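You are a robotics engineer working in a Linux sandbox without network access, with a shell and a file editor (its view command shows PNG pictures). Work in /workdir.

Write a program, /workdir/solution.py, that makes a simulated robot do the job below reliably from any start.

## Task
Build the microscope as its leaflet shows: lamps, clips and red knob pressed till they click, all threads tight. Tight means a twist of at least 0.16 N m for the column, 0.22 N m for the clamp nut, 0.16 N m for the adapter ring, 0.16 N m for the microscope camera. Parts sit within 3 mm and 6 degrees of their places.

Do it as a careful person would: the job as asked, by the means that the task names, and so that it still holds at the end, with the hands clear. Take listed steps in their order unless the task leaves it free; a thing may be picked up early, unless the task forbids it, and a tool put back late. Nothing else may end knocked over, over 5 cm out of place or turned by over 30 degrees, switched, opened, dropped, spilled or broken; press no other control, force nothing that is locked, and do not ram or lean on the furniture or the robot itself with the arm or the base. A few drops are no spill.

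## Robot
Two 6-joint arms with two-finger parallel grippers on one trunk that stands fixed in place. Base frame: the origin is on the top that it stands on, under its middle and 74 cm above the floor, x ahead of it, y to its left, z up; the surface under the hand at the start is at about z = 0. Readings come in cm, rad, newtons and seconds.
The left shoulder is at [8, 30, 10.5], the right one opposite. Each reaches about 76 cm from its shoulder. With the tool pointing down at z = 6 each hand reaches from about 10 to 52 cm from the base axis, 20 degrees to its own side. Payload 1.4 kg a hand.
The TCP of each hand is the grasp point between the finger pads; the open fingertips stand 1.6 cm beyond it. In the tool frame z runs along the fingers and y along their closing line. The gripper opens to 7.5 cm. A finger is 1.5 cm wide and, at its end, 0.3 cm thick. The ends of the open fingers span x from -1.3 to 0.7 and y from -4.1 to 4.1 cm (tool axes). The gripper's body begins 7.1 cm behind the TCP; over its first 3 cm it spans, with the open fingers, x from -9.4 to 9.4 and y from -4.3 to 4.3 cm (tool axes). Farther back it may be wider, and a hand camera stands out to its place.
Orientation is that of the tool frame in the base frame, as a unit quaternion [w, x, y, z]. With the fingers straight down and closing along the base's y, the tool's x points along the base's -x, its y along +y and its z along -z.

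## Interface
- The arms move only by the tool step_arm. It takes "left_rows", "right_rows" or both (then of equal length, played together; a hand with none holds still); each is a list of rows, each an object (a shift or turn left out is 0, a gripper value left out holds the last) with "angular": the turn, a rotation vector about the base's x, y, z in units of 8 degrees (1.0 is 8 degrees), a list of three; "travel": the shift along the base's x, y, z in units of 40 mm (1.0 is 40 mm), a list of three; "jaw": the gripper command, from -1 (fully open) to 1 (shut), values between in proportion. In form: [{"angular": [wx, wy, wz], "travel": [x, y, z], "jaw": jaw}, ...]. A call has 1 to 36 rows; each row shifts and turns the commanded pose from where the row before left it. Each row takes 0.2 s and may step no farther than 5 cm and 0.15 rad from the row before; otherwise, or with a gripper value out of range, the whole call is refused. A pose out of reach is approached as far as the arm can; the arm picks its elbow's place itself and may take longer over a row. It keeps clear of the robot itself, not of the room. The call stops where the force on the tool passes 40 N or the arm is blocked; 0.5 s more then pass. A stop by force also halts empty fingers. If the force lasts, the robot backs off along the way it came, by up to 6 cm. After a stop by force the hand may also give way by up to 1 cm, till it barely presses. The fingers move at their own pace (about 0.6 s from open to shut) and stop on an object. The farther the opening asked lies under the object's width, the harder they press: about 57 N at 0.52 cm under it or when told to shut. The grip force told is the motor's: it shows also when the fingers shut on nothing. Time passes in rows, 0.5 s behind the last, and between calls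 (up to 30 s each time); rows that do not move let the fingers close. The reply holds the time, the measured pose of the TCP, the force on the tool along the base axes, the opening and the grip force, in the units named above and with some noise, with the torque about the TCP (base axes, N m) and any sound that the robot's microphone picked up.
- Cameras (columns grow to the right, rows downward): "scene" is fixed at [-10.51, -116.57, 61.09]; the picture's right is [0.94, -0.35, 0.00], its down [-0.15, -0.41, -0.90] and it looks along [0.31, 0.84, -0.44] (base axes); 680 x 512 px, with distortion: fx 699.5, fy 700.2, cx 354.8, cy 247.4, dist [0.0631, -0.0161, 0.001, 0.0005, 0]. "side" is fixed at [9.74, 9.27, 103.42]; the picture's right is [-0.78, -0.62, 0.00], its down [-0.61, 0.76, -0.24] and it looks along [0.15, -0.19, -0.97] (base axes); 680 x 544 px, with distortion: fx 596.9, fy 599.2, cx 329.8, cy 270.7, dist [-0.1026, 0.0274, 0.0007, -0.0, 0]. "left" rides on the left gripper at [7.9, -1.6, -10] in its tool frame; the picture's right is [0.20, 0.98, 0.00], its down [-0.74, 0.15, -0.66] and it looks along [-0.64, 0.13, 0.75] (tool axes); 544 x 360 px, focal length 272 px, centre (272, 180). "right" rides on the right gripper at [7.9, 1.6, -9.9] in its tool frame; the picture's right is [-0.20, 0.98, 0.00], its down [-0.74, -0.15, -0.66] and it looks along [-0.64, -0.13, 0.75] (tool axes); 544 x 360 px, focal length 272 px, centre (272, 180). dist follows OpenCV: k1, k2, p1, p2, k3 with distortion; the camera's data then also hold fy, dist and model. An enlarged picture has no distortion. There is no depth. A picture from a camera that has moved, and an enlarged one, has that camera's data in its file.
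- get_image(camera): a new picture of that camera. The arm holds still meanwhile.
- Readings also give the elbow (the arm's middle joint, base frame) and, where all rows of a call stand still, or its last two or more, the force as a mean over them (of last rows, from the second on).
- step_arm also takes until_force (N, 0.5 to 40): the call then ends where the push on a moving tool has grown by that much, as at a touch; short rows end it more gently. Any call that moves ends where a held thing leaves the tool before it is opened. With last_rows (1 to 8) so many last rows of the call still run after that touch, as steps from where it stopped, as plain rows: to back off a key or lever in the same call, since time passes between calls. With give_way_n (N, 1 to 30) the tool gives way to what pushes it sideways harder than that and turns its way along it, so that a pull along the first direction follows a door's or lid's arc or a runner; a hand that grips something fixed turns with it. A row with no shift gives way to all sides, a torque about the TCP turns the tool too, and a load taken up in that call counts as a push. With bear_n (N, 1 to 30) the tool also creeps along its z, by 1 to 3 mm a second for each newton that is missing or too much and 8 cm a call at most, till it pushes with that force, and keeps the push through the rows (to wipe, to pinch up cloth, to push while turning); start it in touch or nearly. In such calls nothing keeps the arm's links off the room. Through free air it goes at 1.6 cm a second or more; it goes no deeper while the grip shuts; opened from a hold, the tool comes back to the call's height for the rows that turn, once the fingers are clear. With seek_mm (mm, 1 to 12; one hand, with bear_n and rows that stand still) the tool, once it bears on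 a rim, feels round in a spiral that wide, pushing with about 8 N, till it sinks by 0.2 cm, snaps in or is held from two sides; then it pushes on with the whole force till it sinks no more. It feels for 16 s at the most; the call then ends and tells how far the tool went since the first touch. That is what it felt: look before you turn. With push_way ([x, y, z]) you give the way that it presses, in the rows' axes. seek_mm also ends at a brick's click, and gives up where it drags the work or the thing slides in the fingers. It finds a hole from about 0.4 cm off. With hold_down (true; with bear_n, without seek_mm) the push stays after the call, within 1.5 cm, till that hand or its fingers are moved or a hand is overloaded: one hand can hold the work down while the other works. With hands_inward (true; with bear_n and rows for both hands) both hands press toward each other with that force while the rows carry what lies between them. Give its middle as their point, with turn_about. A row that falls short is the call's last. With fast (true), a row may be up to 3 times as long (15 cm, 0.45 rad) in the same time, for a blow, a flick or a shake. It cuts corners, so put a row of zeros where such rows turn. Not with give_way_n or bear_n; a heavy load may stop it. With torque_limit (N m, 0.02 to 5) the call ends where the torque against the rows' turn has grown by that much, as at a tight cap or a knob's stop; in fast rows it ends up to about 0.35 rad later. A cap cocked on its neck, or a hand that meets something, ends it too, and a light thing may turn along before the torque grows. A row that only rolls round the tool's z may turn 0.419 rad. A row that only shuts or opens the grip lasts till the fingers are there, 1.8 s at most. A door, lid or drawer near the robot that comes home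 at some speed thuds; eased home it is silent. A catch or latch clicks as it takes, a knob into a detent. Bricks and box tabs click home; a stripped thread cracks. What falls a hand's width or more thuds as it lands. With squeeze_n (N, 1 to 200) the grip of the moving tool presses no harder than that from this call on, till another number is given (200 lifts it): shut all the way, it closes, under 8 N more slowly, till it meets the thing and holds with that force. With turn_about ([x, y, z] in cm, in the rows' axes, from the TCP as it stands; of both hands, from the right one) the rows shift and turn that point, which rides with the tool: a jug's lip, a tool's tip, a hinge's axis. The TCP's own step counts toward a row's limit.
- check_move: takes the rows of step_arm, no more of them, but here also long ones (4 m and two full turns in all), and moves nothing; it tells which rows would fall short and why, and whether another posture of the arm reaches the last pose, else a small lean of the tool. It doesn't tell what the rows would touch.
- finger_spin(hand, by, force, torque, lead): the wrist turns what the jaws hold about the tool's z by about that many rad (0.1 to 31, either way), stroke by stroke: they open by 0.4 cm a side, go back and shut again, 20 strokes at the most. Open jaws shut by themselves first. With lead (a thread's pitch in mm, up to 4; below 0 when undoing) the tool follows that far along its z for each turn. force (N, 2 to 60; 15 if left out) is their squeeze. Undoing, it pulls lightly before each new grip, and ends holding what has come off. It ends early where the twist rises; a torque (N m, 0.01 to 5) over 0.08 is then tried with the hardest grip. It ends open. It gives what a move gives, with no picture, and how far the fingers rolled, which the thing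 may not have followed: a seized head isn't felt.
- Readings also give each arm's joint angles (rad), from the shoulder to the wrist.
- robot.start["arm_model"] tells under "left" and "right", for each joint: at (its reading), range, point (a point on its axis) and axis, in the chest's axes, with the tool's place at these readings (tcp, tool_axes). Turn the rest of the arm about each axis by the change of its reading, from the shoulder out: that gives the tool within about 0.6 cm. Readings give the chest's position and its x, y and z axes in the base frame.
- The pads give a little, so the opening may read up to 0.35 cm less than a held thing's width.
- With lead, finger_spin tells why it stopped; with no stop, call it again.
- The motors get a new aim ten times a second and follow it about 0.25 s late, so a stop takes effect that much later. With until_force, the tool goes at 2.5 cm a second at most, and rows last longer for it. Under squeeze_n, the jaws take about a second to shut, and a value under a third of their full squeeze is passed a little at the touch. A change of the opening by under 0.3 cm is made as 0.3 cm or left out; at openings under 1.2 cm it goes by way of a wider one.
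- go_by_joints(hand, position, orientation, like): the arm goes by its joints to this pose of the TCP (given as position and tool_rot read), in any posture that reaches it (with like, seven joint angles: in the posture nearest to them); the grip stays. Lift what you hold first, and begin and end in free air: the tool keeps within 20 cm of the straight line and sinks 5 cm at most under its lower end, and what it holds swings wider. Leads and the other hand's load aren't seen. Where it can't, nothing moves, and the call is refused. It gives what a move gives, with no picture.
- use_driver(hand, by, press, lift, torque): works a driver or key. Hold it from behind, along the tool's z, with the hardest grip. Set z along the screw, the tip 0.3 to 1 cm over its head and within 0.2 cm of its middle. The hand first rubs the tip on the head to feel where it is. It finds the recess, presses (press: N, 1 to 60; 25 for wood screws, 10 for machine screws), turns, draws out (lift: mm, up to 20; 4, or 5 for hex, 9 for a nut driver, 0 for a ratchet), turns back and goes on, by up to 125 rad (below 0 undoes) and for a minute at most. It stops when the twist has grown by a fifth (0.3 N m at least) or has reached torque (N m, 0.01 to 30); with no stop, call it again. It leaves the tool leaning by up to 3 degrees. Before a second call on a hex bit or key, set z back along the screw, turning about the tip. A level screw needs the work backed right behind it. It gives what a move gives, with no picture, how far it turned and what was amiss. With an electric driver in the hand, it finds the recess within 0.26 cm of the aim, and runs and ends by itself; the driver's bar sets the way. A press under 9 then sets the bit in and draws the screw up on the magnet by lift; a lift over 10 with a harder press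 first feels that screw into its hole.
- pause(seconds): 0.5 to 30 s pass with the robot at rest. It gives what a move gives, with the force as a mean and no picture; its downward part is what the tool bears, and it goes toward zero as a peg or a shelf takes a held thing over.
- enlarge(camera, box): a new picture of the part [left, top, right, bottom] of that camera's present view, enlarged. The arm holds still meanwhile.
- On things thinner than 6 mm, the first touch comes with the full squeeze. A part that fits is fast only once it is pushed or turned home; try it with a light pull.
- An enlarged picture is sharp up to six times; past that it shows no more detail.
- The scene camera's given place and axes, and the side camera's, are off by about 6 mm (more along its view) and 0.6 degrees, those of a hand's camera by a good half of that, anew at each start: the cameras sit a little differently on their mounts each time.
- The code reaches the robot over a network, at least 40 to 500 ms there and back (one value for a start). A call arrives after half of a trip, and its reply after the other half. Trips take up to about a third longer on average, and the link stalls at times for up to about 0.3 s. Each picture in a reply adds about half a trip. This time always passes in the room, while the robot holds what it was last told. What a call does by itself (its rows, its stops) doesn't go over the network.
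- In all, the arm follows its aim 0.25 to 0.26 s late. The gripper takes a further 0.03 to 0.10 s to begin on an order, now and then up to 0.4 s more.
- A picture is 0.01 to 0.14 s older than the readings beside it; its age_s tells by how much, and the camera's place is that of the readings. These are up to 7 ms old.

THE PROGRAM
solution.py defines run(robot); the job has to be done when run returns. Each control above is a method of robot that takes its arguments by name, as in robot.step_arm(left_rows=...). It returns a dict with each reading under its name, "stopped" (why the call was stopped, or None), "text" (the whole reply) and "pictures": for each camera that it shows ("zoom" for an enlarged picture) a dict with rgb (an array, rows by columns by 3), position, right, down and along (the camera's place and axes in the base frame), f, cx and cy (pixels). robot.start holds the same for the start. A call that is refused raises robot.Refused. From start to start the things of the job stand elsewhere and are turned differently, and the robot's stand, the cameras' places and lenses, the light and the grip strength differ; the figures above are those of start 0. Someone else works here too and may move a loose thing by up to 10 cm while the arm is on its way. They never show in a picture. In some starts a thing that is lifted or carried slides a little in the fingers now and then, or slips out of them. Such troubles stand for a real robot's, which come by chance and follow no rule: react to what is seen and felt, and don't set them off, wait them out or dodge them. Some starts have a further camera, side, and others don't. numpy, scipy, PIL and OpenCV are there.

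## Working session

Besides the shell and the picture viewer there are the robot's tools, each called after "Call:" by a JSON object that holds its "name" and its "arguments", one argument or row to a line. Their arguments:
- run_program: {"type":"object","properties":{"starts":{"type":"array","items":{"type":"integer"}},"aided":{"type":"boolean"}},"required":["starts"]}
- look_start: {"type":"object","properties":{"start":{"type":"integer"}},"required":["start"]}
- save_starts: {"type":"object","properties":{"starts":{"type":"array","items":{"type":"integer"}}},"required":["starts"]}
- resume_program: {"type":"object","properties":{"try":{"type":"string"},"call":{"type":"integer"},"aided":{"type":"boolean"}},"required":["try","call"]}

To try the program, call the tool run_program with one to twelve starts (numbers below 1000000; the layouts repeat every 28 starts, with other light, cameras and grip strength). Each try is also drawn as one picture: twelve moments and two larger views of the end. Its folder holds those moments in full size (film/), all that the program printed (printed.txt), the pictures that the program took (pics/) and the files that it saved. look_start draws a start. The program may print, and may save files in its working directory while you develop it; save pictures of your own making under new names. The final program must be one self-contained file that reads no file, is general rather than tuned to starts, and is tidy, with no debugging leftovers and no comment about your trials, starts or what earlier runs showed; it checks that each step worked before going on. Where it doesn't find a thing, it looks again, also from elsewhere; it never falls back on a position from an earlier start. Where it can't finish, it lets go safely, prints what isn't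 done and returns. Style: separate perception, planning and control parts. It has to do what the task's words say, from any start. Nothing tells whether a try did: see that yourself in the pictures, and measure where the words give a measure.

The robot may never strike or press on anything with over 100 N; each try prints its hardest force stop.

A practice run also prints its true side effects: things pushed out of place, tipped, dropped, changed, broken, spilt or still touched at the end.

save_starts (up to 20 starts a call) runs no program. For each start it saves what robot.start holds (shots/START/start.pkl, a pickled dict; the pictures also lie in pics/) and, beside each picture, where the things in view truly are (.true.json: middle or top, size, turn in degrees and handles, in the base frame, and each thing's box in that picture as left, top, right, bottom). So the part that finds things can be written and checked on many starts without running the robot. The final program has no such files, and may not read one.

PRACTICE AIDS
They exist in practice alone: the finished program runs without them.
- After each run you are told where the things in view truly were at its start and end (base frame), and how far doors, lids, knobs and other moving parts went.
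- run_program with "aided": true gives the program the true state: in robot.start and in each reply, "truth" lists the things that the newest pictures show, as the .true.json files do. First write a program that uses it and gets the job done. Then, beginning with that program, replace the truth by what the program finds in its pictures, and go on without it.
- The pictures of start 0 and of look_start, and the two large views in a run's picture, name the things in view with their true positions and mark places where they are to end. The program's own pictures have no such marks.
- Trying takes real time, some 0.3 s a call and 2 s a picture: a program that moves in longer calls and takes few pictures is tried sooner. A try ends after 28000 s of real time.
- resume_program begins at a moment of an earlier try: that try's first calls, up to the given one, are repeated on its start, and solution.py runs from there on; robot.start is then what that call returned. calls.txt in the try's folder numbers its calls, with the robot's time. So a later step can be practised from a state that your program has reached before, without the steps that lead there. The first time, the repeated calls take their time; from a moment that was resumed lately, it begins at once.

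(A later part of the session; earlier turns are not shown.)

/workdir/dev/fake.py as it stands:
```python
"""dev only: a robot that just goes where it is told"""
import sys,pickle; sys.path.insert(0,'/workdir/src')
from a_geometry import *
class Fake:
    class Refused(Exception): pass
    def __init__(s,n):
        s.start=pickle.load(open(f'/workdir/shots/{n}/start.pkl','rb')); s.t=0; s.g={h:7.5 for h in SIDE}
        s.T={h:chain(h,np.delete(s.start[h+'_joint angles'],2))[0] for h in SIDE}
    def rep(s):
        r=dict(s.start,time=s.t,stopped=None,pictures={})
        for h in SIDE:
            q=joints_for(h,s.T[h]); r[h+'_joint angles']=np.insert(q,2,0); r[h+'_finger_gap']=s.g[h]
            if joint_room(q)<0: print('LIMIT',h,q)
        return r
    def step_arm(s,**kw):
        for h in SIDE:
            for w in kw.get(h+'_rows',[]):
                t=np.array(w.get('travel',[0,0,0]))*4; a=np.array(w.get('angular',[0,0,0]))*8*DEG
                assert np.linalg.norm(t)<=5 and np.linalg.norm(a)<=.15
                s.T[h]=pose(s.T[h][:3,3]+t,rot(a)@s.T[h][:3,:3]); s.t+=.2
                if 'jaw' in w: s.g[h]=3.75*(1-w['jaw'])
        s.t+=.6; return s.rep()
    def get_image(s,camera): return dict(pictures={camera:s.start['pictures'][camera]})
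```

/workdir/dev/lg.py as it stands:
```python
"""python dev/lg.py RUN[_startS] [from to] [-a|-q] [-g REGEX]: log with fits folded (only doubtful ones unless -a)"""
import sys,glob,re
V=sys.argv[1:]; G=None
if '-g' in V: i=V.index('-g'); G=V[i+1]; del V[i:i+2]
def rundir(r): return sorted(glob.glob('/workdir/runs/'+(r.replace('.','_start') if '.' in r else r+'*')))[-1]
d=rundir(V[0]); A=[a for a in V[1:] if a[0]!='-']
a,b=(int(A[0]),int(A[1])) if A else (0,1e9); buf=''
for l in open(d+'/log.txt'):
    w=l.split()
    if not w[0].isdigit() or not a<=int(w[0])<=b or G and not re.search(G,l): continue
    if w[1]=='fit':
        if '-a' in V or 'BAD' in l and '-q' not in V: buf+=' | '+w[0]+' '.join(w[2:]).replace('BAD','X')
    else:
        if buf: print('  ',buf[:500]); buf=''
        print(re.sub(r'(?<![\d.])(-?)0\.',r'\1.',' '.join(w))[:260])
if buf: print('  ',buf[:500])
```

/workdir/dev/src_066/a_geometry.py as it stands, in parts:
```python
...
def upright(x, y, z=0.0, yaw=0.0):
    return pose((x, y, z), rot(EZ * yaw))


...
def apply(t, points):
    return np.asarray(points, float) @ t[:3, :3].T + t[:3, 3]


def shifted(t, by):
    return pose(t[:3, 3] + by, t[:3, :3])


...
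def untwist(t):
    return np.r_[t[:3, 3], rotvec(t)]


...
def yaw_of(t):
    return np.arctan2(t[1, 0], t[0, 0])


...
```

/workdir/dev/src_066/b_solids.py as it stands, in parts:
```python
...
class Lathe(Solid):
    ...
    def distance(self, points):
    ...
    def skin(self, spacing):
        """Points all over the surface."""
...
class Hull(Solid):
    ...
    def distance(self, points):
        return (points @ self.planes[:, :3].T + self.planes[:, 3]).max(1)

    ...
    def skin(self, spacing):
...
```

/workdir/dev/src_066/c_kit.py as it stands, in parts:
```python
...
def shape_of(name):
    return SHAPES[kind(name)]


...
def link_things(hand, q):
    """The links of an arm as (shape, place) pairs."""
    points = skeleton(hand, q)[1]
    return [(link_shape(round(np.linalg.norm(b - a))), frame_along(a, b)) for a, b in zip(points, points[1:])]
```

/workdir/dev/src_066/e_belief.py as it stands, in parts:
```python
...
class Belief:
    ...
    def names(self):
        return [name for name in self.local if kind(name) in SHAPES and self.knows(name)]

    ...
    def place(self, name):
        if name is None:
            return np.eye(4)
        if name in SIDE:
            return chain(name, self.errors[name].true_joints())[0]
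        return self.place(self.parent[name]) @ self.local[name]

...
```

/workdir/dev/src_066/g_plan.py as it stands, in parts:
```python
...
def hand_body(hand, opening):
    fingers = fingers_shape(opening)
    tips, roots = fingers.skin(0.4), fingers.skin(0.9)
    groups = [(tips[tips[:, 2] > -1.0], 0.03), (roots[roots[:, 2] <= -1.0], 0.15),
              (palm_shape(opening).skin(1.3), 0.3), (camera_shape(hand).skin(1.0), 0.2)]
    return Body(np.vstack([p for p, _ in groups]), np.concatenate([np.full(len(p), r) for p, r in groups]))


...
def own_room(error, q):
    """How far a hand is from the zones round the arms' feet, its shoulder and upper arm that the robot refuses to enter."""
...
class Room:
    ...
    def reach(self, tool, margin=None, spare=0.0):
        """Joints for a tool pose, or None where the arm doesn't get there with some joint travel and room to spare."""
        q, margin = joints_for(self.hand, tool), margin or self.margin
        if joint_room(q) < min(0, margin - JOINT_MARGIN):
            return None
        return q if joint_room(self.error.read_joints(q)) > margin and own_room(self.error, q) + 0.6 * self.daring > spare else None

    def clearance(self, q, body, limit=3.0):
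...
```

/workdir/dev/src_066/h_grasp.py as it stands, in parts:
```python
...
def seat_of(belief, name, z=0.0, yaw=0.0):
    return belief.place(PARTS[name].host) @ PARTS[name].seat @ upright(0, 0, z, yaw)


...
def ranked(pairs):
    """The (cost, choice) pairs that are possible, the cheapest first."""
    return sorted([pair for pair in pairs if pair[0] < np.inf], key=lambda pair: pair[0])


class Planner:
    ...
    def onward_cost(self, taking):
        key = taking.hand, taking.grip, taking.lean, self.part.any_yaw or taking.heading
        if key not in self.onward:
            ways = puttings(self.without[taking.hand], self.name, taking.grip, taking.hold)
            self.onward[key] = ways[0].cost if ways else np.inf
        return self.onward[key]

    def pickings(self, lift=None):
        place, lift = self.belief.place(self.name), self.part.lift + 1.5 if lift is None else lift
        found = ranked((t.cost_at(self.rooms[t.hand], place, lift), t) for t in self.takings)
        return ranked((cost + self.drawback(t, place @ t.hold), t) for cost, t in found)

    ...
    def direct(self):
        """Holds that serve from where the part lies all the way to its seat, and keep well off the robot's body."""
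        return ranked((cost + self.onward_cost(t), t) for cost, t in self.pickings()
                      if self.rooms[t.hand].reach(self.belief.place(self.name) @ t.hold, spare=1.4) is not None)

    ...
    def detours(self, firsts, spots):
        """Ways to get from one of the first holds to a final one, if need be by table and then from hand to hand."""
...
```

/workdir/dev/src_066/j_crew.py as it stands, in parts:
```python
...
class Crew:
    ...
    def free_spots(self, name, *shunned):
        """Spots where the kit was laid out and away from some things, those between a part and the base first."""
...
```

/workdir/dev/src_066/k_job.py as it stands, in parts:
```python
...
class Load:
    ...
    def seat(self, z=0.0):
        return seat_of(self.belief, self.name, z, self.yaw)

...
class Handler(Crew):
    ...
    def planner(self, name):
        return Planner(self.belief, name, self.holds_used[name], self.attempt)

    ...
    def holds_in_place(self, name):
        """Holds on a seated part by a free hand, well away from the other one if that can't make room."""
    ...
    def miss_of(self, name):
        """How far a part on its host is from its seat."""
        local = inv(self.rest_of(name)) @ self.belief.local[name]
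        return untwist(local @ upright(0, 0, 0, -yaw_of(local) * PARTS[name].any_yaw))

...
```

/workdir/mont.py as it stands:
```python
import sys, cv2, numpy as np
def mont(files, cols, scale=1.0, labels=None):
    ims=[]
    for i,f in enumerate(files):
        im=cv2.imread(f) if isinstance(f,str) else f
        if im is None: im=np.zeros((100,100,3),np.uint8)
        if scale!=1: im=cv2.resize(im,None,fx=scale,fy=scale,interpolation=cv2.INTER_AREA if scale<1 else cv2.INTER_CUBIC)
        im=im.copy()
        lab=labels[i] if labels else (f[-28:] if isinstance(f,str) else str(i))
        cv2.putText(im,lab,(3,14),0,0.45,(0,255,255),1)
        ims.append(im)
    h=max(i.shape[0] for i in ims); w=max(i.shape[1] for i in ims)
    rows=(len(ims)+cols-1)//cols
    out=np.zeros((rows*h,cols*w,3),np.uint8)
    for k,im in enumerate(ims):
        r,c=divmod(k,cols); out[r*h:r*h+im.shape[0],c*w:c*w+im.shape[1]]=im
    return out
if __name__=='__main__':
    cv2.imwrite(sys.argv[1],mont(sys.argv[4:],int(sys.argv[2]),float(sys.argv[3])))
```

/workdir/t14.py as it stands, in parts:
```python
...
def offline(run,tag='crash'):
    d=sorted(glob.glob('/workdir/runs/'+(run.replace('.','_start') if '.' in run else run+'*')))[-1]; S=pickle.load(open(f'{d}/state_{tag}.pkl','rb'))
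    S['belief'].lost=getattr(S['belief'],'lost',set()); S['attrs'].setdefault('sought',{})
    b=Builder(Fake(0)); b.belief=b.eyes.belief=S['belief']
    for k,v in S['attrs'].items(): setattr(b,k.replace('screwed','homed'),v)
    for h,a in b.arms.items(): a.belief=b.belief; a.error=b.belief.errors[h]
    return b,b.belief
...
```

```bash
cd /workdir && python dev/ov.py 066.147 662 688 726 740 744 746
```

```text
(no output)
```

View /workdir/v/a.png

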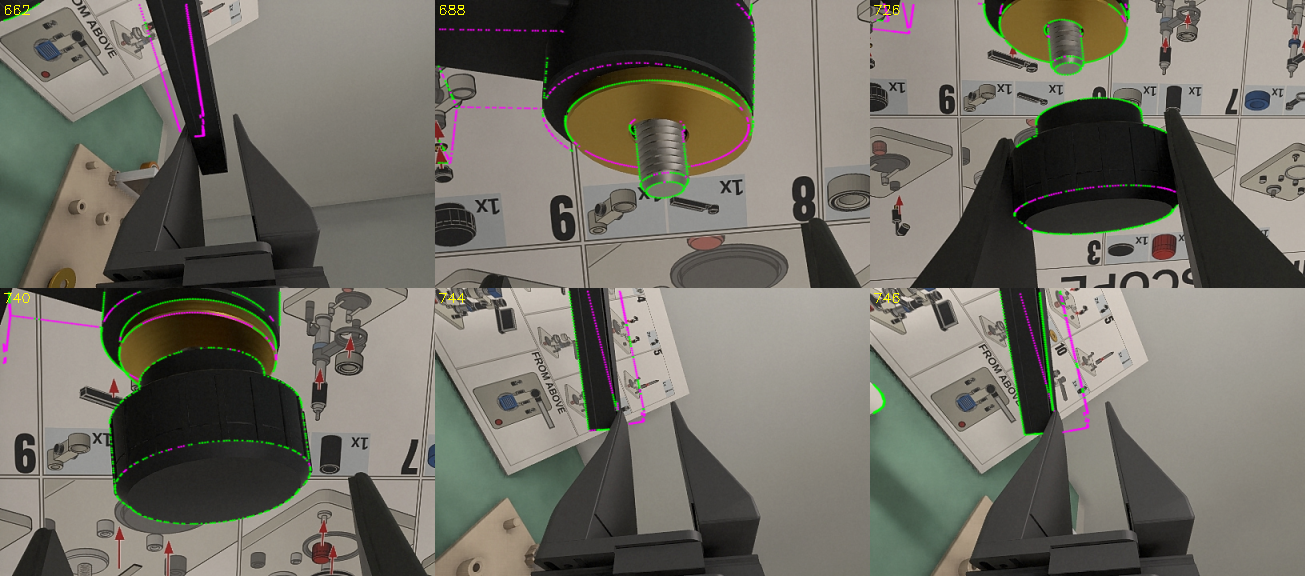

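```bash
cd /workdir && cat > t104.py <<'E'
from t14 import *
b,B=offline('066.137','trouble646')
print('bracket',b.miss_of('screen bracket')*SHOW,[b.miss_of(n)[5]/DEG for n in ARMS], yaw_of(B.place('base'))/DEG, B.place('base')[:3,3])
loc=B.local['screen bracket'].copy()
for extra in (0,-30,-60,60,90,130,170):
    B.local['screen bracket']=PARTS['screen bracket'].seat@upright(0,0,0,yaw_of(loc)+extra*DEG)@PARTS['screen bracket'].sag
    t=time.time()
    h=list(b.holds_in_place('screen bracket'))
    print('%.0f'%(b.miss_of('screen bracket')[5]/DEG),len(h),[('%.1f'%c,t_.hand,t_.grip.at,t_.grip.is_brace,round(t_.lean/DEG),round(t_.heading/DEG)) for c,t_ in h[:3]],'%.1f s'%(time.time()-t))
b,B=offline('066.144','camera')
p=b.planner('monitor')
f=ranked((p.onward_cost(t),t) for t in p.takings)
print(len(f))
for c,t in f[:70:3]: print('%.2f'%c,t.hand,t.grip.at,t.grip.tip,round(t.lean/DEG),round(t.heading/DEG))
print('direct',len(p.direct()))
t0=time.time()
d=p.detours(p.pickings(),b.free_spots('monitor'))
for c,w in d[:12]: print('%.2f'%c,w.first.hand,w.first.grip.at,w.first.grip.tip,round(w.first.lean/DEG),w.taker and (w.taker.hand,w.taker.grip.at,w.taker.grip.tip,round(w.taker.lean/DEG),'%.2f'%p.onward_cost(w.taker)))
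print(time.time()-t0)
E
python t104.py; python dev/lg.py 066.144 1167 1230 | grep -v '^ *|' | cut -c1-150 | head -30
```

```text
bracket [ -0.07   0.08  -0.13   0.23   7.21 -70.11] [np.float64(1.8661424007717413), np.float64(0.17775414213110158), np.float64(-70.10614606464361)] -95.48274612404953 [ 28.98 -17.86   0.02]
-71 21 [('1.4', 'right', (0, 0), False, 26, 149), ('1.5', 'right', (0, 0), False, 19, 149), ('1.5', 'right', (0, 0), False, 33, 149)] 4.4 s
-100 20 [('1.5', 'right', (0, 0), False, 33, 161), ('1.6', 'right', (0, 0), False, 26, 161), ('1.6', 'right', (0, 0), False, 40, 173)] 0.5 s
-130 0 [] 0.3 s
-11 42 [('0.7', 'right', (13.5, 0.88), True, 26, 0), ('0.9', 'right', (11, 0.88), True, 19, 0), ('1.0', 'right', (11, 0.88), True, 26, 0)] 0.4 s
19 65 [('0.3', 'right', (13.5, 0.88), True, 26, 180), ('0.4', 'right', (13.5, 0.88), True, 19, 180), ('0.5', 'right', (13.5, 0.88), True, 12, 180)] 0.5 s
59 29 [('0.3', 'right', (13.5, 0.88), True, 5, 180), ('0.4', 'right', (13.5, 0.88), True, -2, 180), ('0.8', 'right', (13.5, 0.88), True, 12, 180)] 0.4 s
98 7 [('0.2', 'right', (13.5, 0.88), True, 26, 0), ('0.5', 'right', (11, 0.88), True, 26, 0), ('0.5', 'right', (13.5, 0.88), True, 19, 0)] 0.3 s
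21
0.23 left (-4.3, 0) 3.5 70 0
0.23 left (-4.3, 0) 4.5 84 0
0.23 left (-4.3, 0) 5.4 84 0
0.23 left (-2, 0) 5.4 77 0
0.30 left (-2, 0) 4.5 70 0
0.39 left (-2, 0) 4.5 84 0
0.65 left (-2, 0) 5.4 70 0
direct 0
2.79 right (2, 0) 4.5 14 ('left', (-4.3, 0), 4.5, 84, '0.23')
2.83 right (2, 0) 2.5 21 ('left', (-4.3, 0), 4.5, 84, '0.23')
2.84 right (2, 0) 4.5 14 ('left', (-4.3, 0), 4.5, 84, '0.23')
2.90 right (2, 0) 2.5 21 ('left', (-4.3, 0), 4.5, 84, '0.23')
2.92 right (2, 0) 4.5 21 ('left', (-4.3, 0), 5.4, 77, '0.23')
2.94 right (2, 0) 2.5 21 ('left', (-4.3, 0), 4.5, 84, '0.23')
3.01 right (2, 0) 2.5 21 ('left', (-4.3, 0), 4.5, 84, '0.23')
3.05 right (2, 0) 4.5 21 ('left', (-4.3, 0), 5.4, 77, '0.23')
3.06 right (2, 0) 2.5 21 ('left', (-4.3, 0), 4.5, 84, '0.23')
3.08 right (4.3, 0) 2.5 14 ('left', (-4.3, 0), 4.5, 84, '0.23')
3.10 right (2, 0) 2.5 21 ('left', (-4.3, 0), 4.5, 84, '0.23')
3.18 right (2, 0) 4.5 21 ('left', (-4.3, 0), 4.5, 84, '0.23')
8.997993230819702
1167 ARMS [-.69 -.53 -.58] [.15 .13 .21]
1167 SAVED camera wall 3987 cpu 309
1169 TAKE monitor right 14.00 180.00 4.50 (2, 0)
1175 at grasp [-.01 .06 -.01 -.06 .26 -.15]
1176 width 1.37 1.40
1178 in hand True [-.26 .06 .02 .96 1.17 .41] force [ 3.4 -2.3 .4]
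1178 DETOUR [18.21 -9.52 7.84] -63.75 84.00
1184 TAKE monitor left 84.00 .00 3.50 (-4.3, 0)
1190 at grasp [ .1 -.03 -.02 .37 .08 .12]
1191 width 1.37 1.40
1194 TROUBLE no hold in which the monitor can be put home
1194 SAVED trouble1194 wall 4057 cpu 333
1197 TROUBLE no hold in which the monitor can be put home
1197 SAVED trouble1197 wall 4077 cpu 346
1200 TROUBLE no hold in which the monitor can be put home
1200 SAVED trouble1200 wall 4106 cpu 358
1203 TROUBLE no hold in which the monitor can be put home
1203 SAVED trouble1203 wall 4130 cpu 369
1203 SAVED crash wall 4130 cpu 369
```

```bash
cd /workdir && cat > t105.py <<'E'
from t14 import *
for tag in ('camera','trouble1194'):
    b,B=offline('066.144',tag)
    p=b.planner('monitor')
    f=ranked((p.onward_cost(t),t) for t in p.takings)
    print(tag,[('%.2f'%c,t.grip.at[0],t.grip.tip,round(t.lean/DEG)) for c,t in f])
    print([b.miss_of(n)*SHOW for n in ('screen bracket','focus arm')], B.place('base')[:3,3], B.errors['left'].x[:6]/DEG)
room=p.without['left']; l=b.load
for hold in (l.planned.hold,l.hold):
    tool=seat_of(B,'monitor')@hold
    print(untwist(inv(l.planned.hold)@hold)*SHOW)
    for z in (0,0.3,0.6,1.1,2.1):
        t=shifted(tool,EZ*z); q=room.reach(t)
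        body=hand_body('left',2.3)
        print(z,q, None if q is None else '%.2f'%room.clearance(q,body,1.0), 'own %.2f'%own_room(room.error,q))
        if z==0:
            pts=apply(t,body.points)
            print({n:round(float(shape_of(n).distance(B.place(n),pts,3)),2) for n in B.names() if n!='monitor' and shape_of(n).distance(B.place(n),pts,3)<2})
            lp=np.vstack([apply(pl,s.skin(0.6)) for s,pl in link_things('left',q)])
            print({n:round(float(shape_of(n).distance(B.place(n),lp,3)),2) for n in B.names() if n!='monitor' and shape_of(n).distance(B.place(n),lp,3)<2.9})
E
python t105.py; sed -n '/^class Room/,/^class Route/p' src/g_plan.py
```

```text
camera [('0.23', -4.3, 3.5, 70), ('0.23', -4.3, 4.5, 70), ('0.23', -4.3, 4.5, 77), ('0.23', -4.3, 4.5, 84), ('0.23', -4.3, 5.4, 70), ('0.23', -4.3, 5.4, 77), ('0.23', -4.3, 5.4, 84), ('0.23', -2, 3.5, 70), ('0.23', -2, 4.5, 77), ('0.23', -2, 5.4, 77), ('0.26', -2, 3.5, 77), ('0.27', -4.3, 3.5, 77), ('0.30', -2, 4.5, 70), ('0.31', -2, 5.4, 84), ('0.32', -2, 2.5, 70), ('0.39', -2, 4.5, 84), ('0.39', -4.3, 2.5, 70), ('0.56', -4.3, 2.5, 63), ('0.65', -2, 5.4, 70), ('1.14', -2, 3.5, 84), ('1.91', -4.3, 3.5, 84)]
[array([ 0.01,  0.01,  0.03, -0.05,  0.04, -0.58]), array([ 0.02, -0.01,  0.  ,  0.21, -0.05, -0.53])] [37.26 -7.45 -0.18] [ 1.22  0.66 -1.68 -0.49  3.06 -0.21]
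trouble1194 [('0.23', -4.3, 3.5, 70), ('0.23', -4.3, 4.5, 70), ('0.23', -4.3, 4.5, 77), ('0.23', -4.3, 4.5, 84), ('0.23', -4.3, 5.4, 70), ('0.23', -4.3, 5.4, 77), ('0.23', -4.3, 5.4, 84), ('0.23', -2, 3.5, 70), ('0.23', -2, 4.5, 77), ('0.23', -2, 5.4, 77), ('0.24', -2, 4.5, 70), ('0.26', -2, 3.5, 77), ('0.27', -4.3, 3.5, 77), ('0.32', -2, 2.5, 70), ('0.32', -2, 5.4, 84), ('0.38', -4.3, 2.5, 70), ('0.41', -2, 4.5, 84), ('0.49', -4.3, 2.5, 63), ('0.58', -2, 5.4, 70), ('1.06', -2, 3.5, 84)]
[array([ 0.  ,  0.01,  0.03,  0.08, -0.32, -0.18]), array([ 0.02, -0.02,  0.01,  0.  , -0.34, -0.28])] [37.13 -7.49 -0.15] [ 1.21  0.65 -1.32 -0.53  3.05 -0.2 ]
[0. 0. 0. 0. 0. 0.]
0 [ 0.59  0.44  1.5  -0.22  0.71 -0.1 ] 0.03 own inf
{'nut': 0.32, 'column': 1.25}
{}
0.3 [ 0.59  0.44  1.49 -0.21  0.71 -0.1 ] 0.33 own inf
0.6 [ 0.59  0.44  1.48 -0.2   0.71 -0.1 ] 0.63 own inf
1.1 [ 0.59  0.44  1.46 -0.18  0.71 -0.1 ] 1.00 own inf
2.1 [ 0.59  0.43  1.43 -0.14  0.71 -0.1 ] 1.00 own inf
[ 0.1  -0.    0.03  0.25 -0.03  0.09]
0 [ 0.59  0.45  1.5  -0.22  0.71 -0.1 ] -0.08 own inf
{'nut': 0.22, 'column': 1.14}
{}
0.3 [ 0.59  0.44  1.49 -0.21  0.71 -0.1 ] 0.22 own inf
0.6 [ 0.59  0.44  1.48 -0.2   0.71 -0.1 ] 0.52 own inf
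1.1 [ 0.59  0.44  1.46 -0.18  0.71 -0.1 ] 1.00 own inf
2.1 [ 0.59  0.44  1.43 -0.14  0.71 -0.1 ] 1.00 own inf
class Room:
    """All that one arm has to keep clear of; on its ways it also keeps above some level.

    A daring arm may reach for a pose that the robot might refuse as too near its own body."""

    def __init__(self, belief, hand, leave_out=(), extra=(), other_arm=True, swept=(), apart=1.5, level=0.0, daring=False):
        self.belief, self.hand, self.level, self.error, self.daring = belief, hand, level, belief.errors[hand], daring
        self.things, self.margin = belief.things([*leave_out, *belief.held(hand)]), JOINT_MARGIN
        points = [keep_out(hand), *[apply(place, shape.skin(0.3 if shape.reach < 11 else 0.4)) for shape, place in self.things],
                  *[apply(place, shape.skin(0.9)) for shape, place in extra]]
        self.trees = [(cKDTree(np.vstack(points), balanced_tree=False, compact_nodes=False), 0.0)]
        if other_arm:
            points = [apply(place, shape.skin(1.3)) for shape, place in [*belief.arm_things(OTHER[hand]), *swept]]
            self.trees.append((cKDTree(np.vstack(points), balanced_tree=False, compact_nodes=False), apart))

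    def body(self, opening=None):
        """The hand as it is now, with what it holds."""
        belief = self.belief
        body = hand_body(self.hand, round(belief.opening[self.hand] if opening is None else opening, 1))
        for name in belief.held(self.hand):
            body = body.holding(shape_of(name), inv(belief.place(self.hand)) @ belief.place(name))
        return body

    def reach(self, tool, margin=None, spare=0.0):
        """Joints for a tool pose, or None where the arm doesn't get there with some joint travel and room to spare."""
        q, margin = joints_for(self.hand, tool), margin or self.margin
        if joint_room(q) < min(0, margin - JOINT_MARGIN):
            return None
        return q if joint_room(self.error.read_joints(q)) > margin and own_room(self.error, q) + 0.6 * self.daring > spare else None

    def clearance(self, q, body, limit=3.0):
        tool, joints = skeleton(self.hand, q)
        middles, points = apply(tool, body.middles), apply(tool, body.points)
        own = np.minimum(segment_distance(middles, joints[0], joints[1]) - 4.6,
                         segment_distance(middles, joints[1], joints[2]) - 3.8) - 0.6 * body.reaches
        links = np.vstack([np.linspace(joints[1], joints[2], 8)[2:], np.linspace(joints[2], joints[3], 9)[1:],
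                           np.linspace(joints[4], joints[5], 3)])
        lens = apply(tool, camera_stalk(self.hand)[1:])
        least = min(limit, own.min(), own_room(self.error, q) + 0.8, segment_distance(lens, joints[2], joints[3])[0] - 4.6,
                    (points[:, 2] - body.radii).min() + 0.15, links[:, 2].min() - LINK_RADIUS)
        for tree, apart in self.trees:
            def distances(spots, radii):
                return tree.query(spots, distance_upper_bound=max(least + apart, 0) + np.max(radii))[0] - radii - apart

            near = (distances(middles, body.reaches) < least)[body.bunch]
            least = min(least, distances(links, LINK_RADIUS).min())
            if near.any():
                least = min(least, distances(points[near], body.radii[near]).min())
        return least

    def overlap(self, tools, body):
        """How deep the fingertips get into any thing at some tool poses."""
        tips = np.vstack([apply(tool, body.points[body.radii < 0.04]) for tool in tools])
        return -min([0.0, *[shape.distance(place, tips, 0.0) for shape, place in self.things]])

    def headroom(self, q, body):
        return apply(chain(self.hand, q)[0], body.points)[:, 2].min() - self.level if self.level else 99.0

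    def hides(self, eye, spot):
        """Whether something stands between an eye and the surroundings of a spot."""
        return self.trees[0][0].query(np.linspace(eye, spot + 3 * unit(eye - spot), 12), distance_upper_bound=1)[0].min() < 0.9

    def sweep(self, a, b, body):
        """How far any point of the hand goes, about, between two postures."""
        corners = body.middles[thinned(len(body.middles), 12)]
        tracks = np.array([apply(chain(self.hand, q)[0], corners) for q in np.linspace(a, b, 3)])
        return np.linalg.norm(np.diff(tracks, axis=0), axis=2).sum(0).max() * 1.1 + 1e-3

    def path(self, start, goal, body, rounds=3):
        """Postures from start to goal between which the arm can go straight by its joints."""
        for wanted, count in ((2.2, 120), (1.6, 250), (1.0, 500))[:rounds]:
            route = Route(self, body, start, goal, wanted).search(count)
            if route:
                return route
        raise NoWay(f"no free path for the {self.hand} arm")


class Route:
```

```bash
cd /workdir && sed -n 1,197p src/i_control.py; cat dev/sub.py; grep -n "def gap" -A6 src/a_geometry.py
```

```text
from h_grasp import *

# =====================================================================================
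# Control: the arms' moves.  Poses are true ones and are turned into readings here.
# =====================================================================================

STIFFNESS = np.array([80.0, 80.0, 80.0, 10.0, 10.0, 10.0])
MOST_TRIM = np.array([0.9, 0.9, 1.3, 0.05, 0.05, 0.05])


def offset(a, b):
    """Shift and turn from pose b to pose a, along the base's axes."""
    return np.r_[a[:3, 3] - b[:3, 3], rotvec(a[:3, :3] @ b[:3, :3].T)]


def row(a, b):
    return {"travel": ((b[:3, 3] - a[:3, 3]) / 4).tolist(),
            "angular": (rotvec(b[:3, :3] @ a[:3, :3].T) / (8 * DEG)).tolist()}


def in_steps(poses, step, turn):
    """The poses, filled in so that each lies within a step and a turn of the one before."""
    fine = poses[:1]
    for a, b in zip(poses, poses[1:]):
        distance, angle = gap(a, b)
        count = int(max(distance / step, angle / min(turn, 0.145))) + 1
        fine += [blend(a, b, (i + 1) / count) for i in range(count)]
    return fine


class Arm:
    """The joints are springs: aim is the pose that they pull toward, trim makes up for their friction."""

    def __init__(self, robot, belief, hand):
        self.robot, self.belief, self.hand, self.error = robot, belief, hand, belief.errors[hand]
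        self.reply, self.clicks = None, 0
        self.read(robot.start)
        self.aim, self.trim, self.weight = self.reading, np.zeros(6), 0.0

    def read(self, reply):
        self.reply = reply
        self.clicks += bool(re.search(r"heard:.*(snap|click)", reply["text"]))
        for hand in SIDE:
            if hand + "_joint angles" in reply:
                self.belief.read_joints(hand, np.delete(reply[hand + "_joint angles"], 2))
                self.belief.opening[hand] = float(np.clip(reply[hand + "_finger_gap"], 0, OPEN))

    @property
    def joints(self):
        return self.error.true_joints()

    @property
    def tool(self):
        return self.belief.place(self.hand)

    @property
    def reading(self):
        return chain(self.hand, self.error.q)[0]

    @property
    def force(self):
        return np.array(self.reply.get(self.hand + "_mean force", self.reply[self.hand + "_ft_force"]))

    def twist(self, about):
        """The torque (N m) that resists a clockwise turn about an upright axis through a point."""
        return self.reply[self.hand + "_ft_torque"][2] + np.cross(self.tool[:3, 3] - about, self.reply[self.hand + "_ft_force"])[2] / 100

    def aim_for(self, q, push=0.0):
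        """The aim that brings the arm to a posture and has it push straight down there (N)."""
        q = self.error.read_joints(q) + (push - self.weight) * weight_torques(self.hand, q) / STIFFNESS
        aim = chain(self.hand, q)[0]
        trimmed = joints_for(self.hand, pose(aim[:3, 3] + self.trim[:3], rot(self.trim[3:]) @ aim[:3, :3]))
        return chain(self.hand, np.clip(q if trimmed is None else trimmed, JOINT_LOW + 0.005, JOINT_HIGH - 0.005))[0]

    def send(self, goals, step=4.8, turn=0.145, rest=0, opening=None, **options):
        """Set the fingers and lead the aim through some poses; tells why the arm was stopped, or None.

        If the fingers open while the arm is strained, the robot may end the call and aim where the hand is."""
        aims = in_steps([self.aim, *goals], step, turn)
        aims = aims[:opening is not None] + aims + aims[-1:] * rest
        for first in range(0, len(aims) - 1, 36):
            some = aims[first:first + 37]
            rows = [row(a, b) for a, b in zip(some, some[1:])]
            if opening is not None and first == 0:
                rows[0] = {"jaw": float(1 - 2 * opening / OPEN)}
            try:
                self.read(self.robot.step_arm(**{self.hand + "_rows": rows}, **options))
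            except self.robot.Refused as refusal:
                return f"the move was refused ({refusal})"
            self.aim = some[-1]
            if self.reply["stopped"]:
                self.aim, self.trim = self.reading, np.zeros(6)
                return self.reply["stopped"]
            short = re.search(r"out of reach.*?row (\d+): (.*?); short by ([\d.]+) cm and ([\d.]+) rad", self.reply["text"])
            if short and "from this posture" in short[2]:
                self.aim = self.reading
                return short[2] if opening is None else self.send(goals, step, turn, rest, **options)
            if short:
                last, asked = some[int(short[1]) - 1:int(short[1]) + 1]
                distance, angle = gap(last, asked)
                self.aim = blend(asked, last, min(1, (float(short[3]) + 20 * float(short[4])) / (distance + 20 * angle + 1e-6)))
                if "at its end" in short[2]:
                    self.leave_limits()
                return short[2]
        return None

    def leave_limits(self):
        """An aim beyond a joint's end holds the arm fast, unless a single row turns the hand all the way back."""
        here, inside = self.reading, chain(self.hand, np.clip(self.error.q, JOINT_LOW + 0.1, JOINT_HIGH - 0.1))[0]
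        self.aim = in_steps([here, pose(here[:3, 3], inside[:3, :3])], 1, 0.145)[1]
        with suppress(self.robot.Refused):
            self.read(self.robot.step_arm(**{self.hand + "_rows": [row(here, self.aim)]}))

    def follow(self, path, room, body):
        """Go along a path of postures, slowly where there is little room."""
        aims, pace, self.trim = [], 0.8, np.zeros(6)
        for a, b in zip(path, path[1:]):
            length, s = room.sweep(a, b, body), 0.0
            turn = sum(gap(*[chain(self.hand, a + t * (b - a))[0] for t in ts])[1] for ts in ((0, 0.5), (0.5, 1)))
            while s < 1:
                clear = room.clearance(a + s * (b - a), body, 4.0)
                pace = np.clip(min(pace + 1.0, 0.7 + 0.9 * clear, 1.0 + 0.6 * (1 - s) * length), 0.8, 4.0)
                s = min(1.0, s + min(pace / length, 0.12 / (turn + 1e-6)))
                aims.append(self.aim_for(a + s * (b - a)))
        return self.send(aims)

    def go(self, goal, room, rounds=3):
        """Go to a posture by a free path.  Where an empty hand comes to rest tells where the robot truly aims."""
        body = room.body()
        stopped = self.follow(room.path(self.joints, goal, body, rounds), room, body)
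        if stopped:
            raise (NoWay if "other arm" in stopped else Trouble)(f"the {self.hand} arm was stopped on its way: {stopped}")
        if not self.belief.held(self.hand):
            self.aim = blend(self.aim, self.reading, 0.5)

    def posture(self, tool):
        q = joints_for(self.hand, tool)
        if q is None:
            raise Trouble(f"out of the {self.hand} arm's reach")
        return q

    def line(self, *tools, step=1.0, push=0.0, **options):
        """Go straight through some tool poses."""
        stopped = self.send([self.aim_for(self.posture(tool), push) for tool in tools], step, 0.08 * step, **options)
        if stopped:
            raise Trouble(f"the {self.hand} hand was stopped: {stopped}")

    def correct(self, tool, gain=0.9):
        """Aim beyond a pose by as much as friction has kept the arm from it."""
        self.trim = np.zeros(6)
        trim = offset(self.aim, self.aim_for(self.joints)) - (1 - gain) * offset(tool, self.tool)
        self.trim = np.clip(trim, -MOST_TRIM, MOST_TRIM)
        self.line(tool, step=0.7)

    def relax(self):
        """Stop pushing and bearing, and stay."""
        self.weight, self.trim = 0.0, np.zeros(6)
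        self.send([self.aim_for(self.joints)], step=1.2)

    def wiggle(self, tool, radius, push):
        """Feel round in a widening spiral."""
        radii = np.arange(0.2, radius, 0.8 * radius ** 0.5 / 36)
        spiral = [r * np.array([np.cos(i), np.sin(i), 0]) for i, r in enumerate(radii)]
        self.line(*[shifted(tool, by) for by in spiral], tool, push=push, step=1.5, rest=1)

    def settle(self, tool, within=0.1, tries=3, skew=0.8 * DEG):
        self.line(tool, step=0.7)
        for _ in range(tries):
            distance, angle = gap(self.tool, tool)
            if distance > within or angle > skew:
                self.correct(tool)

    def approach(self, tool):
        """Settle at a pose, or at least near it."""
        with suppress(Trouble):
            self.settle(tool, 0.12)
        if gap(self.tool, tool)[0] > 0.7:
            raise Trouble(f"the {self.hand} hand doesn't get to its hold")

    def bear(self, q, start, end):
        """Raise or lower the downward push that the arm makes in a posture."""
        pushes = np.linspace(start, end, 2 + int(abs(end - start) / 2.5))[1:]
        return self.send([self.aim_for(q, push) for push in pushes], rest=3)

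    def rock(self, tool, about, angle, push):
        """Keep up a push while the hand leans round a point in a narrow cone."""
        cone = [turned(tool, angle * np.array([np.cos(a), np.sin(a), 0]), about) for a in np.arange(9) * np.pi / 4]
        postures = [joints_for(self.hand, leaning) for leaning in (*cone, tool)]
        return self.send([self.aim_for(q, push) for q in postures if q is not None], 0.5, 0.03, rest=2)

    def open(self, opening):
        if abs(opening - self.belief.opening[self.hand]) > 0.15:
            self.send([], opening=opening)

    def shut(self, force=200):
        self.send([], opening=0, squeeze_n=force)
        return self.belief.opening[self.hand]
def sub(f,a,b):
    import glob
    f=glob.glob('/workdir/src/'+f+'_*.py')[0] if len(f)==1 else f
    s=open(f).read(); assert s.count(a)==1,(f,a,s.count(a)); open(f,'w').write(s.replace(a,b))
91:def gap(a, b):
92-    """Distance and angle between two poses."""
93-    return np.linalg.norm(a[:3, 3] - b[:3, 3]), np.linalg.norm(rotvec(a[:3, :3] @ b[:3, :3].T))
94-
95-
96-def yaw_of(t):
97-    return np.arctan2(t[1, 0], t[0, 0])
```

```bash
cd /workdir && cat dev/devrun.py dev/probe.py
```

```text
"""dev only: logging, overlays, checkpoints"""
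import sys,os,time,pickle,traceback; sys.path[:0]=['/workdir/dev','/workdir/src']
from rec import Rec
from m_build import *
np.set_printoptions(suppress=True,precision=2,linewidth=200)
class D: pass
def log(*w):
    D.f.write(f'{D.rec.n-1+D.n0} '+' '.join('%.2f'%x if isinstance(x,float) else str(x) for x in w)+'\n'); D.f.flush()
def overlay(eyes,view,name,fit):
    view.dev=getattr(view,'dev',[]); sh=shape_of(name)
    o=Outline(view,sh,fit.place,eyes.belief.things([name]),300) if fit.count else None
    if o is not None and len(o.points):
        px=view.project(apply(fit.place,o.points)); D.rec.note(n=view.n,name=name,camera=view.camera,place=fit.place,share=fit.share,tools={h:(eyes.belief.place(h+" fingers"),eyes.belief.opening[h]) for h in SIDE},px=px.astype(np.float32),ok=np.abs(o.match(px,2*fit.tolerance))<fit.tolerance)
def start(robot,n0=0):
    D.rec=Rec(robot); D.f=open('log.txt','w'); D.t0=time.time(); D.n0=n0
    for m in list(sys.modules.values()):
        if getattr(m,'__file__',None) and '/workdir/src/' in m.__file__: m.log=log; m.checkpoint=keep
    om,ov=Eyes.measure,Eyes.view
    def view(s,*a):
        v=ov(s,*a); v.n=D.rec.n-1; return v
    def measure(s,v,name,*a,**k):
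        f=om(s,v,name,*a,**k)
        if f.count: log('   fit',v.hand[0],name,f.count,'%.2f/%.1f'%(f.share,f.surprise),'' if f.sound else 'BAD'); overlay(s,v,name,f)
        return f
    Eyes.view,Eyes.measure=view,measure
    return D.rec
def save(b,tag,**kw):
    pickle.dump(dict(belief=b.belief,weights={h:a.weight for h,a in b.arms.items()},arms={h:(a.aim,a.trim) for h,a in b.arms.items()},attrs={k:v for k,v in vars(b).items() if k not in('robot','belief','eyes','arms') and not callable(v)},call=D.rec.n-1+D.n0,**kw),open(f'state_{tag}.pkl','wb')); log('SAVED',tag,'wall %d cpu %d'%(time.time()-D.t0,time.process_time()))
def keep(b,tag):
    save(b,tag if tag!='trouble' else 'trouble%d'%(D.rec.n-1+D.n0))
    D.bad=getattr(D,'bad',0)+1 if tag=='trouble' else 0
    if D.bad>3 or time.time()-D.t0>getattr(D,'limit',7200): raise RuntimeError('cut off')
def resume(robot,run,tag,call=None):
    """belief from a checkpoint; robot.start is the reply of that call"""
    import glob
    d=sorted(glob.glob('/workdir/runs/'+(run.replace('.','_start') if '.' in run else run+'*')))[-1]
    S=pickle.load(open(f'{d}/state_{tag}.pkl','rb')); S['call']=call or S['call']; open('n0','w').write(str(S['call']))
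    S['belief'].lost=getattr(S['belief'],'lost',set()); S['attrs'].setdefault('sought',{})
    robot=start(robot,S['call']); b=Builder(robot,S['belief'])
    for k,v in S.get('attrs',{}).items(): setattr(b,k.replace('screwed','homed'),v)
    for h,(aim,trim) in S.get('arms',{}).items(): b.arms[h].aim,b.arms[h].trim=aim,trim
    for h,w in S.get('weights',{}).items(): b.arms[h].weight=w
    if b.load:
        l=b.load; old=l.grip; l.part=PARTS[l.name]; l.grip=l.planned.grip=min(l.part.grips,key=lambda g:abs(g.width-old.width)+abs(g.tip-old.tip)+np.abs(np.subtract(g.at,old.at)).sum())
    return robot,b,b.belief,S
def heard(r): return [l for l in r['text'].split('\n') if not l.startswith(('left_','right_','time','chest','left joints','right joints','stops so'))]
def guard(b,f):
    try: f()
    except Exception as e:
        save(b,'crash'); tb=traceback.extract_tb(e.__traceback__); print('CRASH',D.rec.n-1+D.n0,repr(e),[f'{os.path.basename(t.filename)[:1]}:{t.name}:{t.lineno}' for t in tb[1:]])
def replay_aims(b,run,call):
    """bring the arms' aims from the checkpoint that `run` began with up to its call `call`"""
    import glob; from rec import load
    d=sorted(glob.glob('/workdir/runs/'+(run.replace('.','_start') if '.' in run else run+'*')))[-1]; n0=int(open(d+'/n0').read()); open('n0','w').write(str(call)); D.n0=call
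    for n,name,kw,r in load(d):
        if name!='step_arm' or n+n0>call: continue
        for h,a in b.arms.items():
            for w in kw.get(h+'_rows',[]): a.aim=pose(a.aim[:3,3]+4*np.array(w.get('travel',[0,0,0])),rot(np.array(w.get('angular',[0,0,0]))*8*DEG)@a.aim[:3,:3])
            if r['stopped'] and h+'_rows' in kw: a.aim=chain(h,np.delete(r[h+'_joint angles'],2))[0]
Builder.tell=lambda s,n: None
import sys; sys.path.insert(0,'/workdir/dev')
from devrun import *
def run(robot):
    b=Builder(start(robot)); guard(b,b.build)
```

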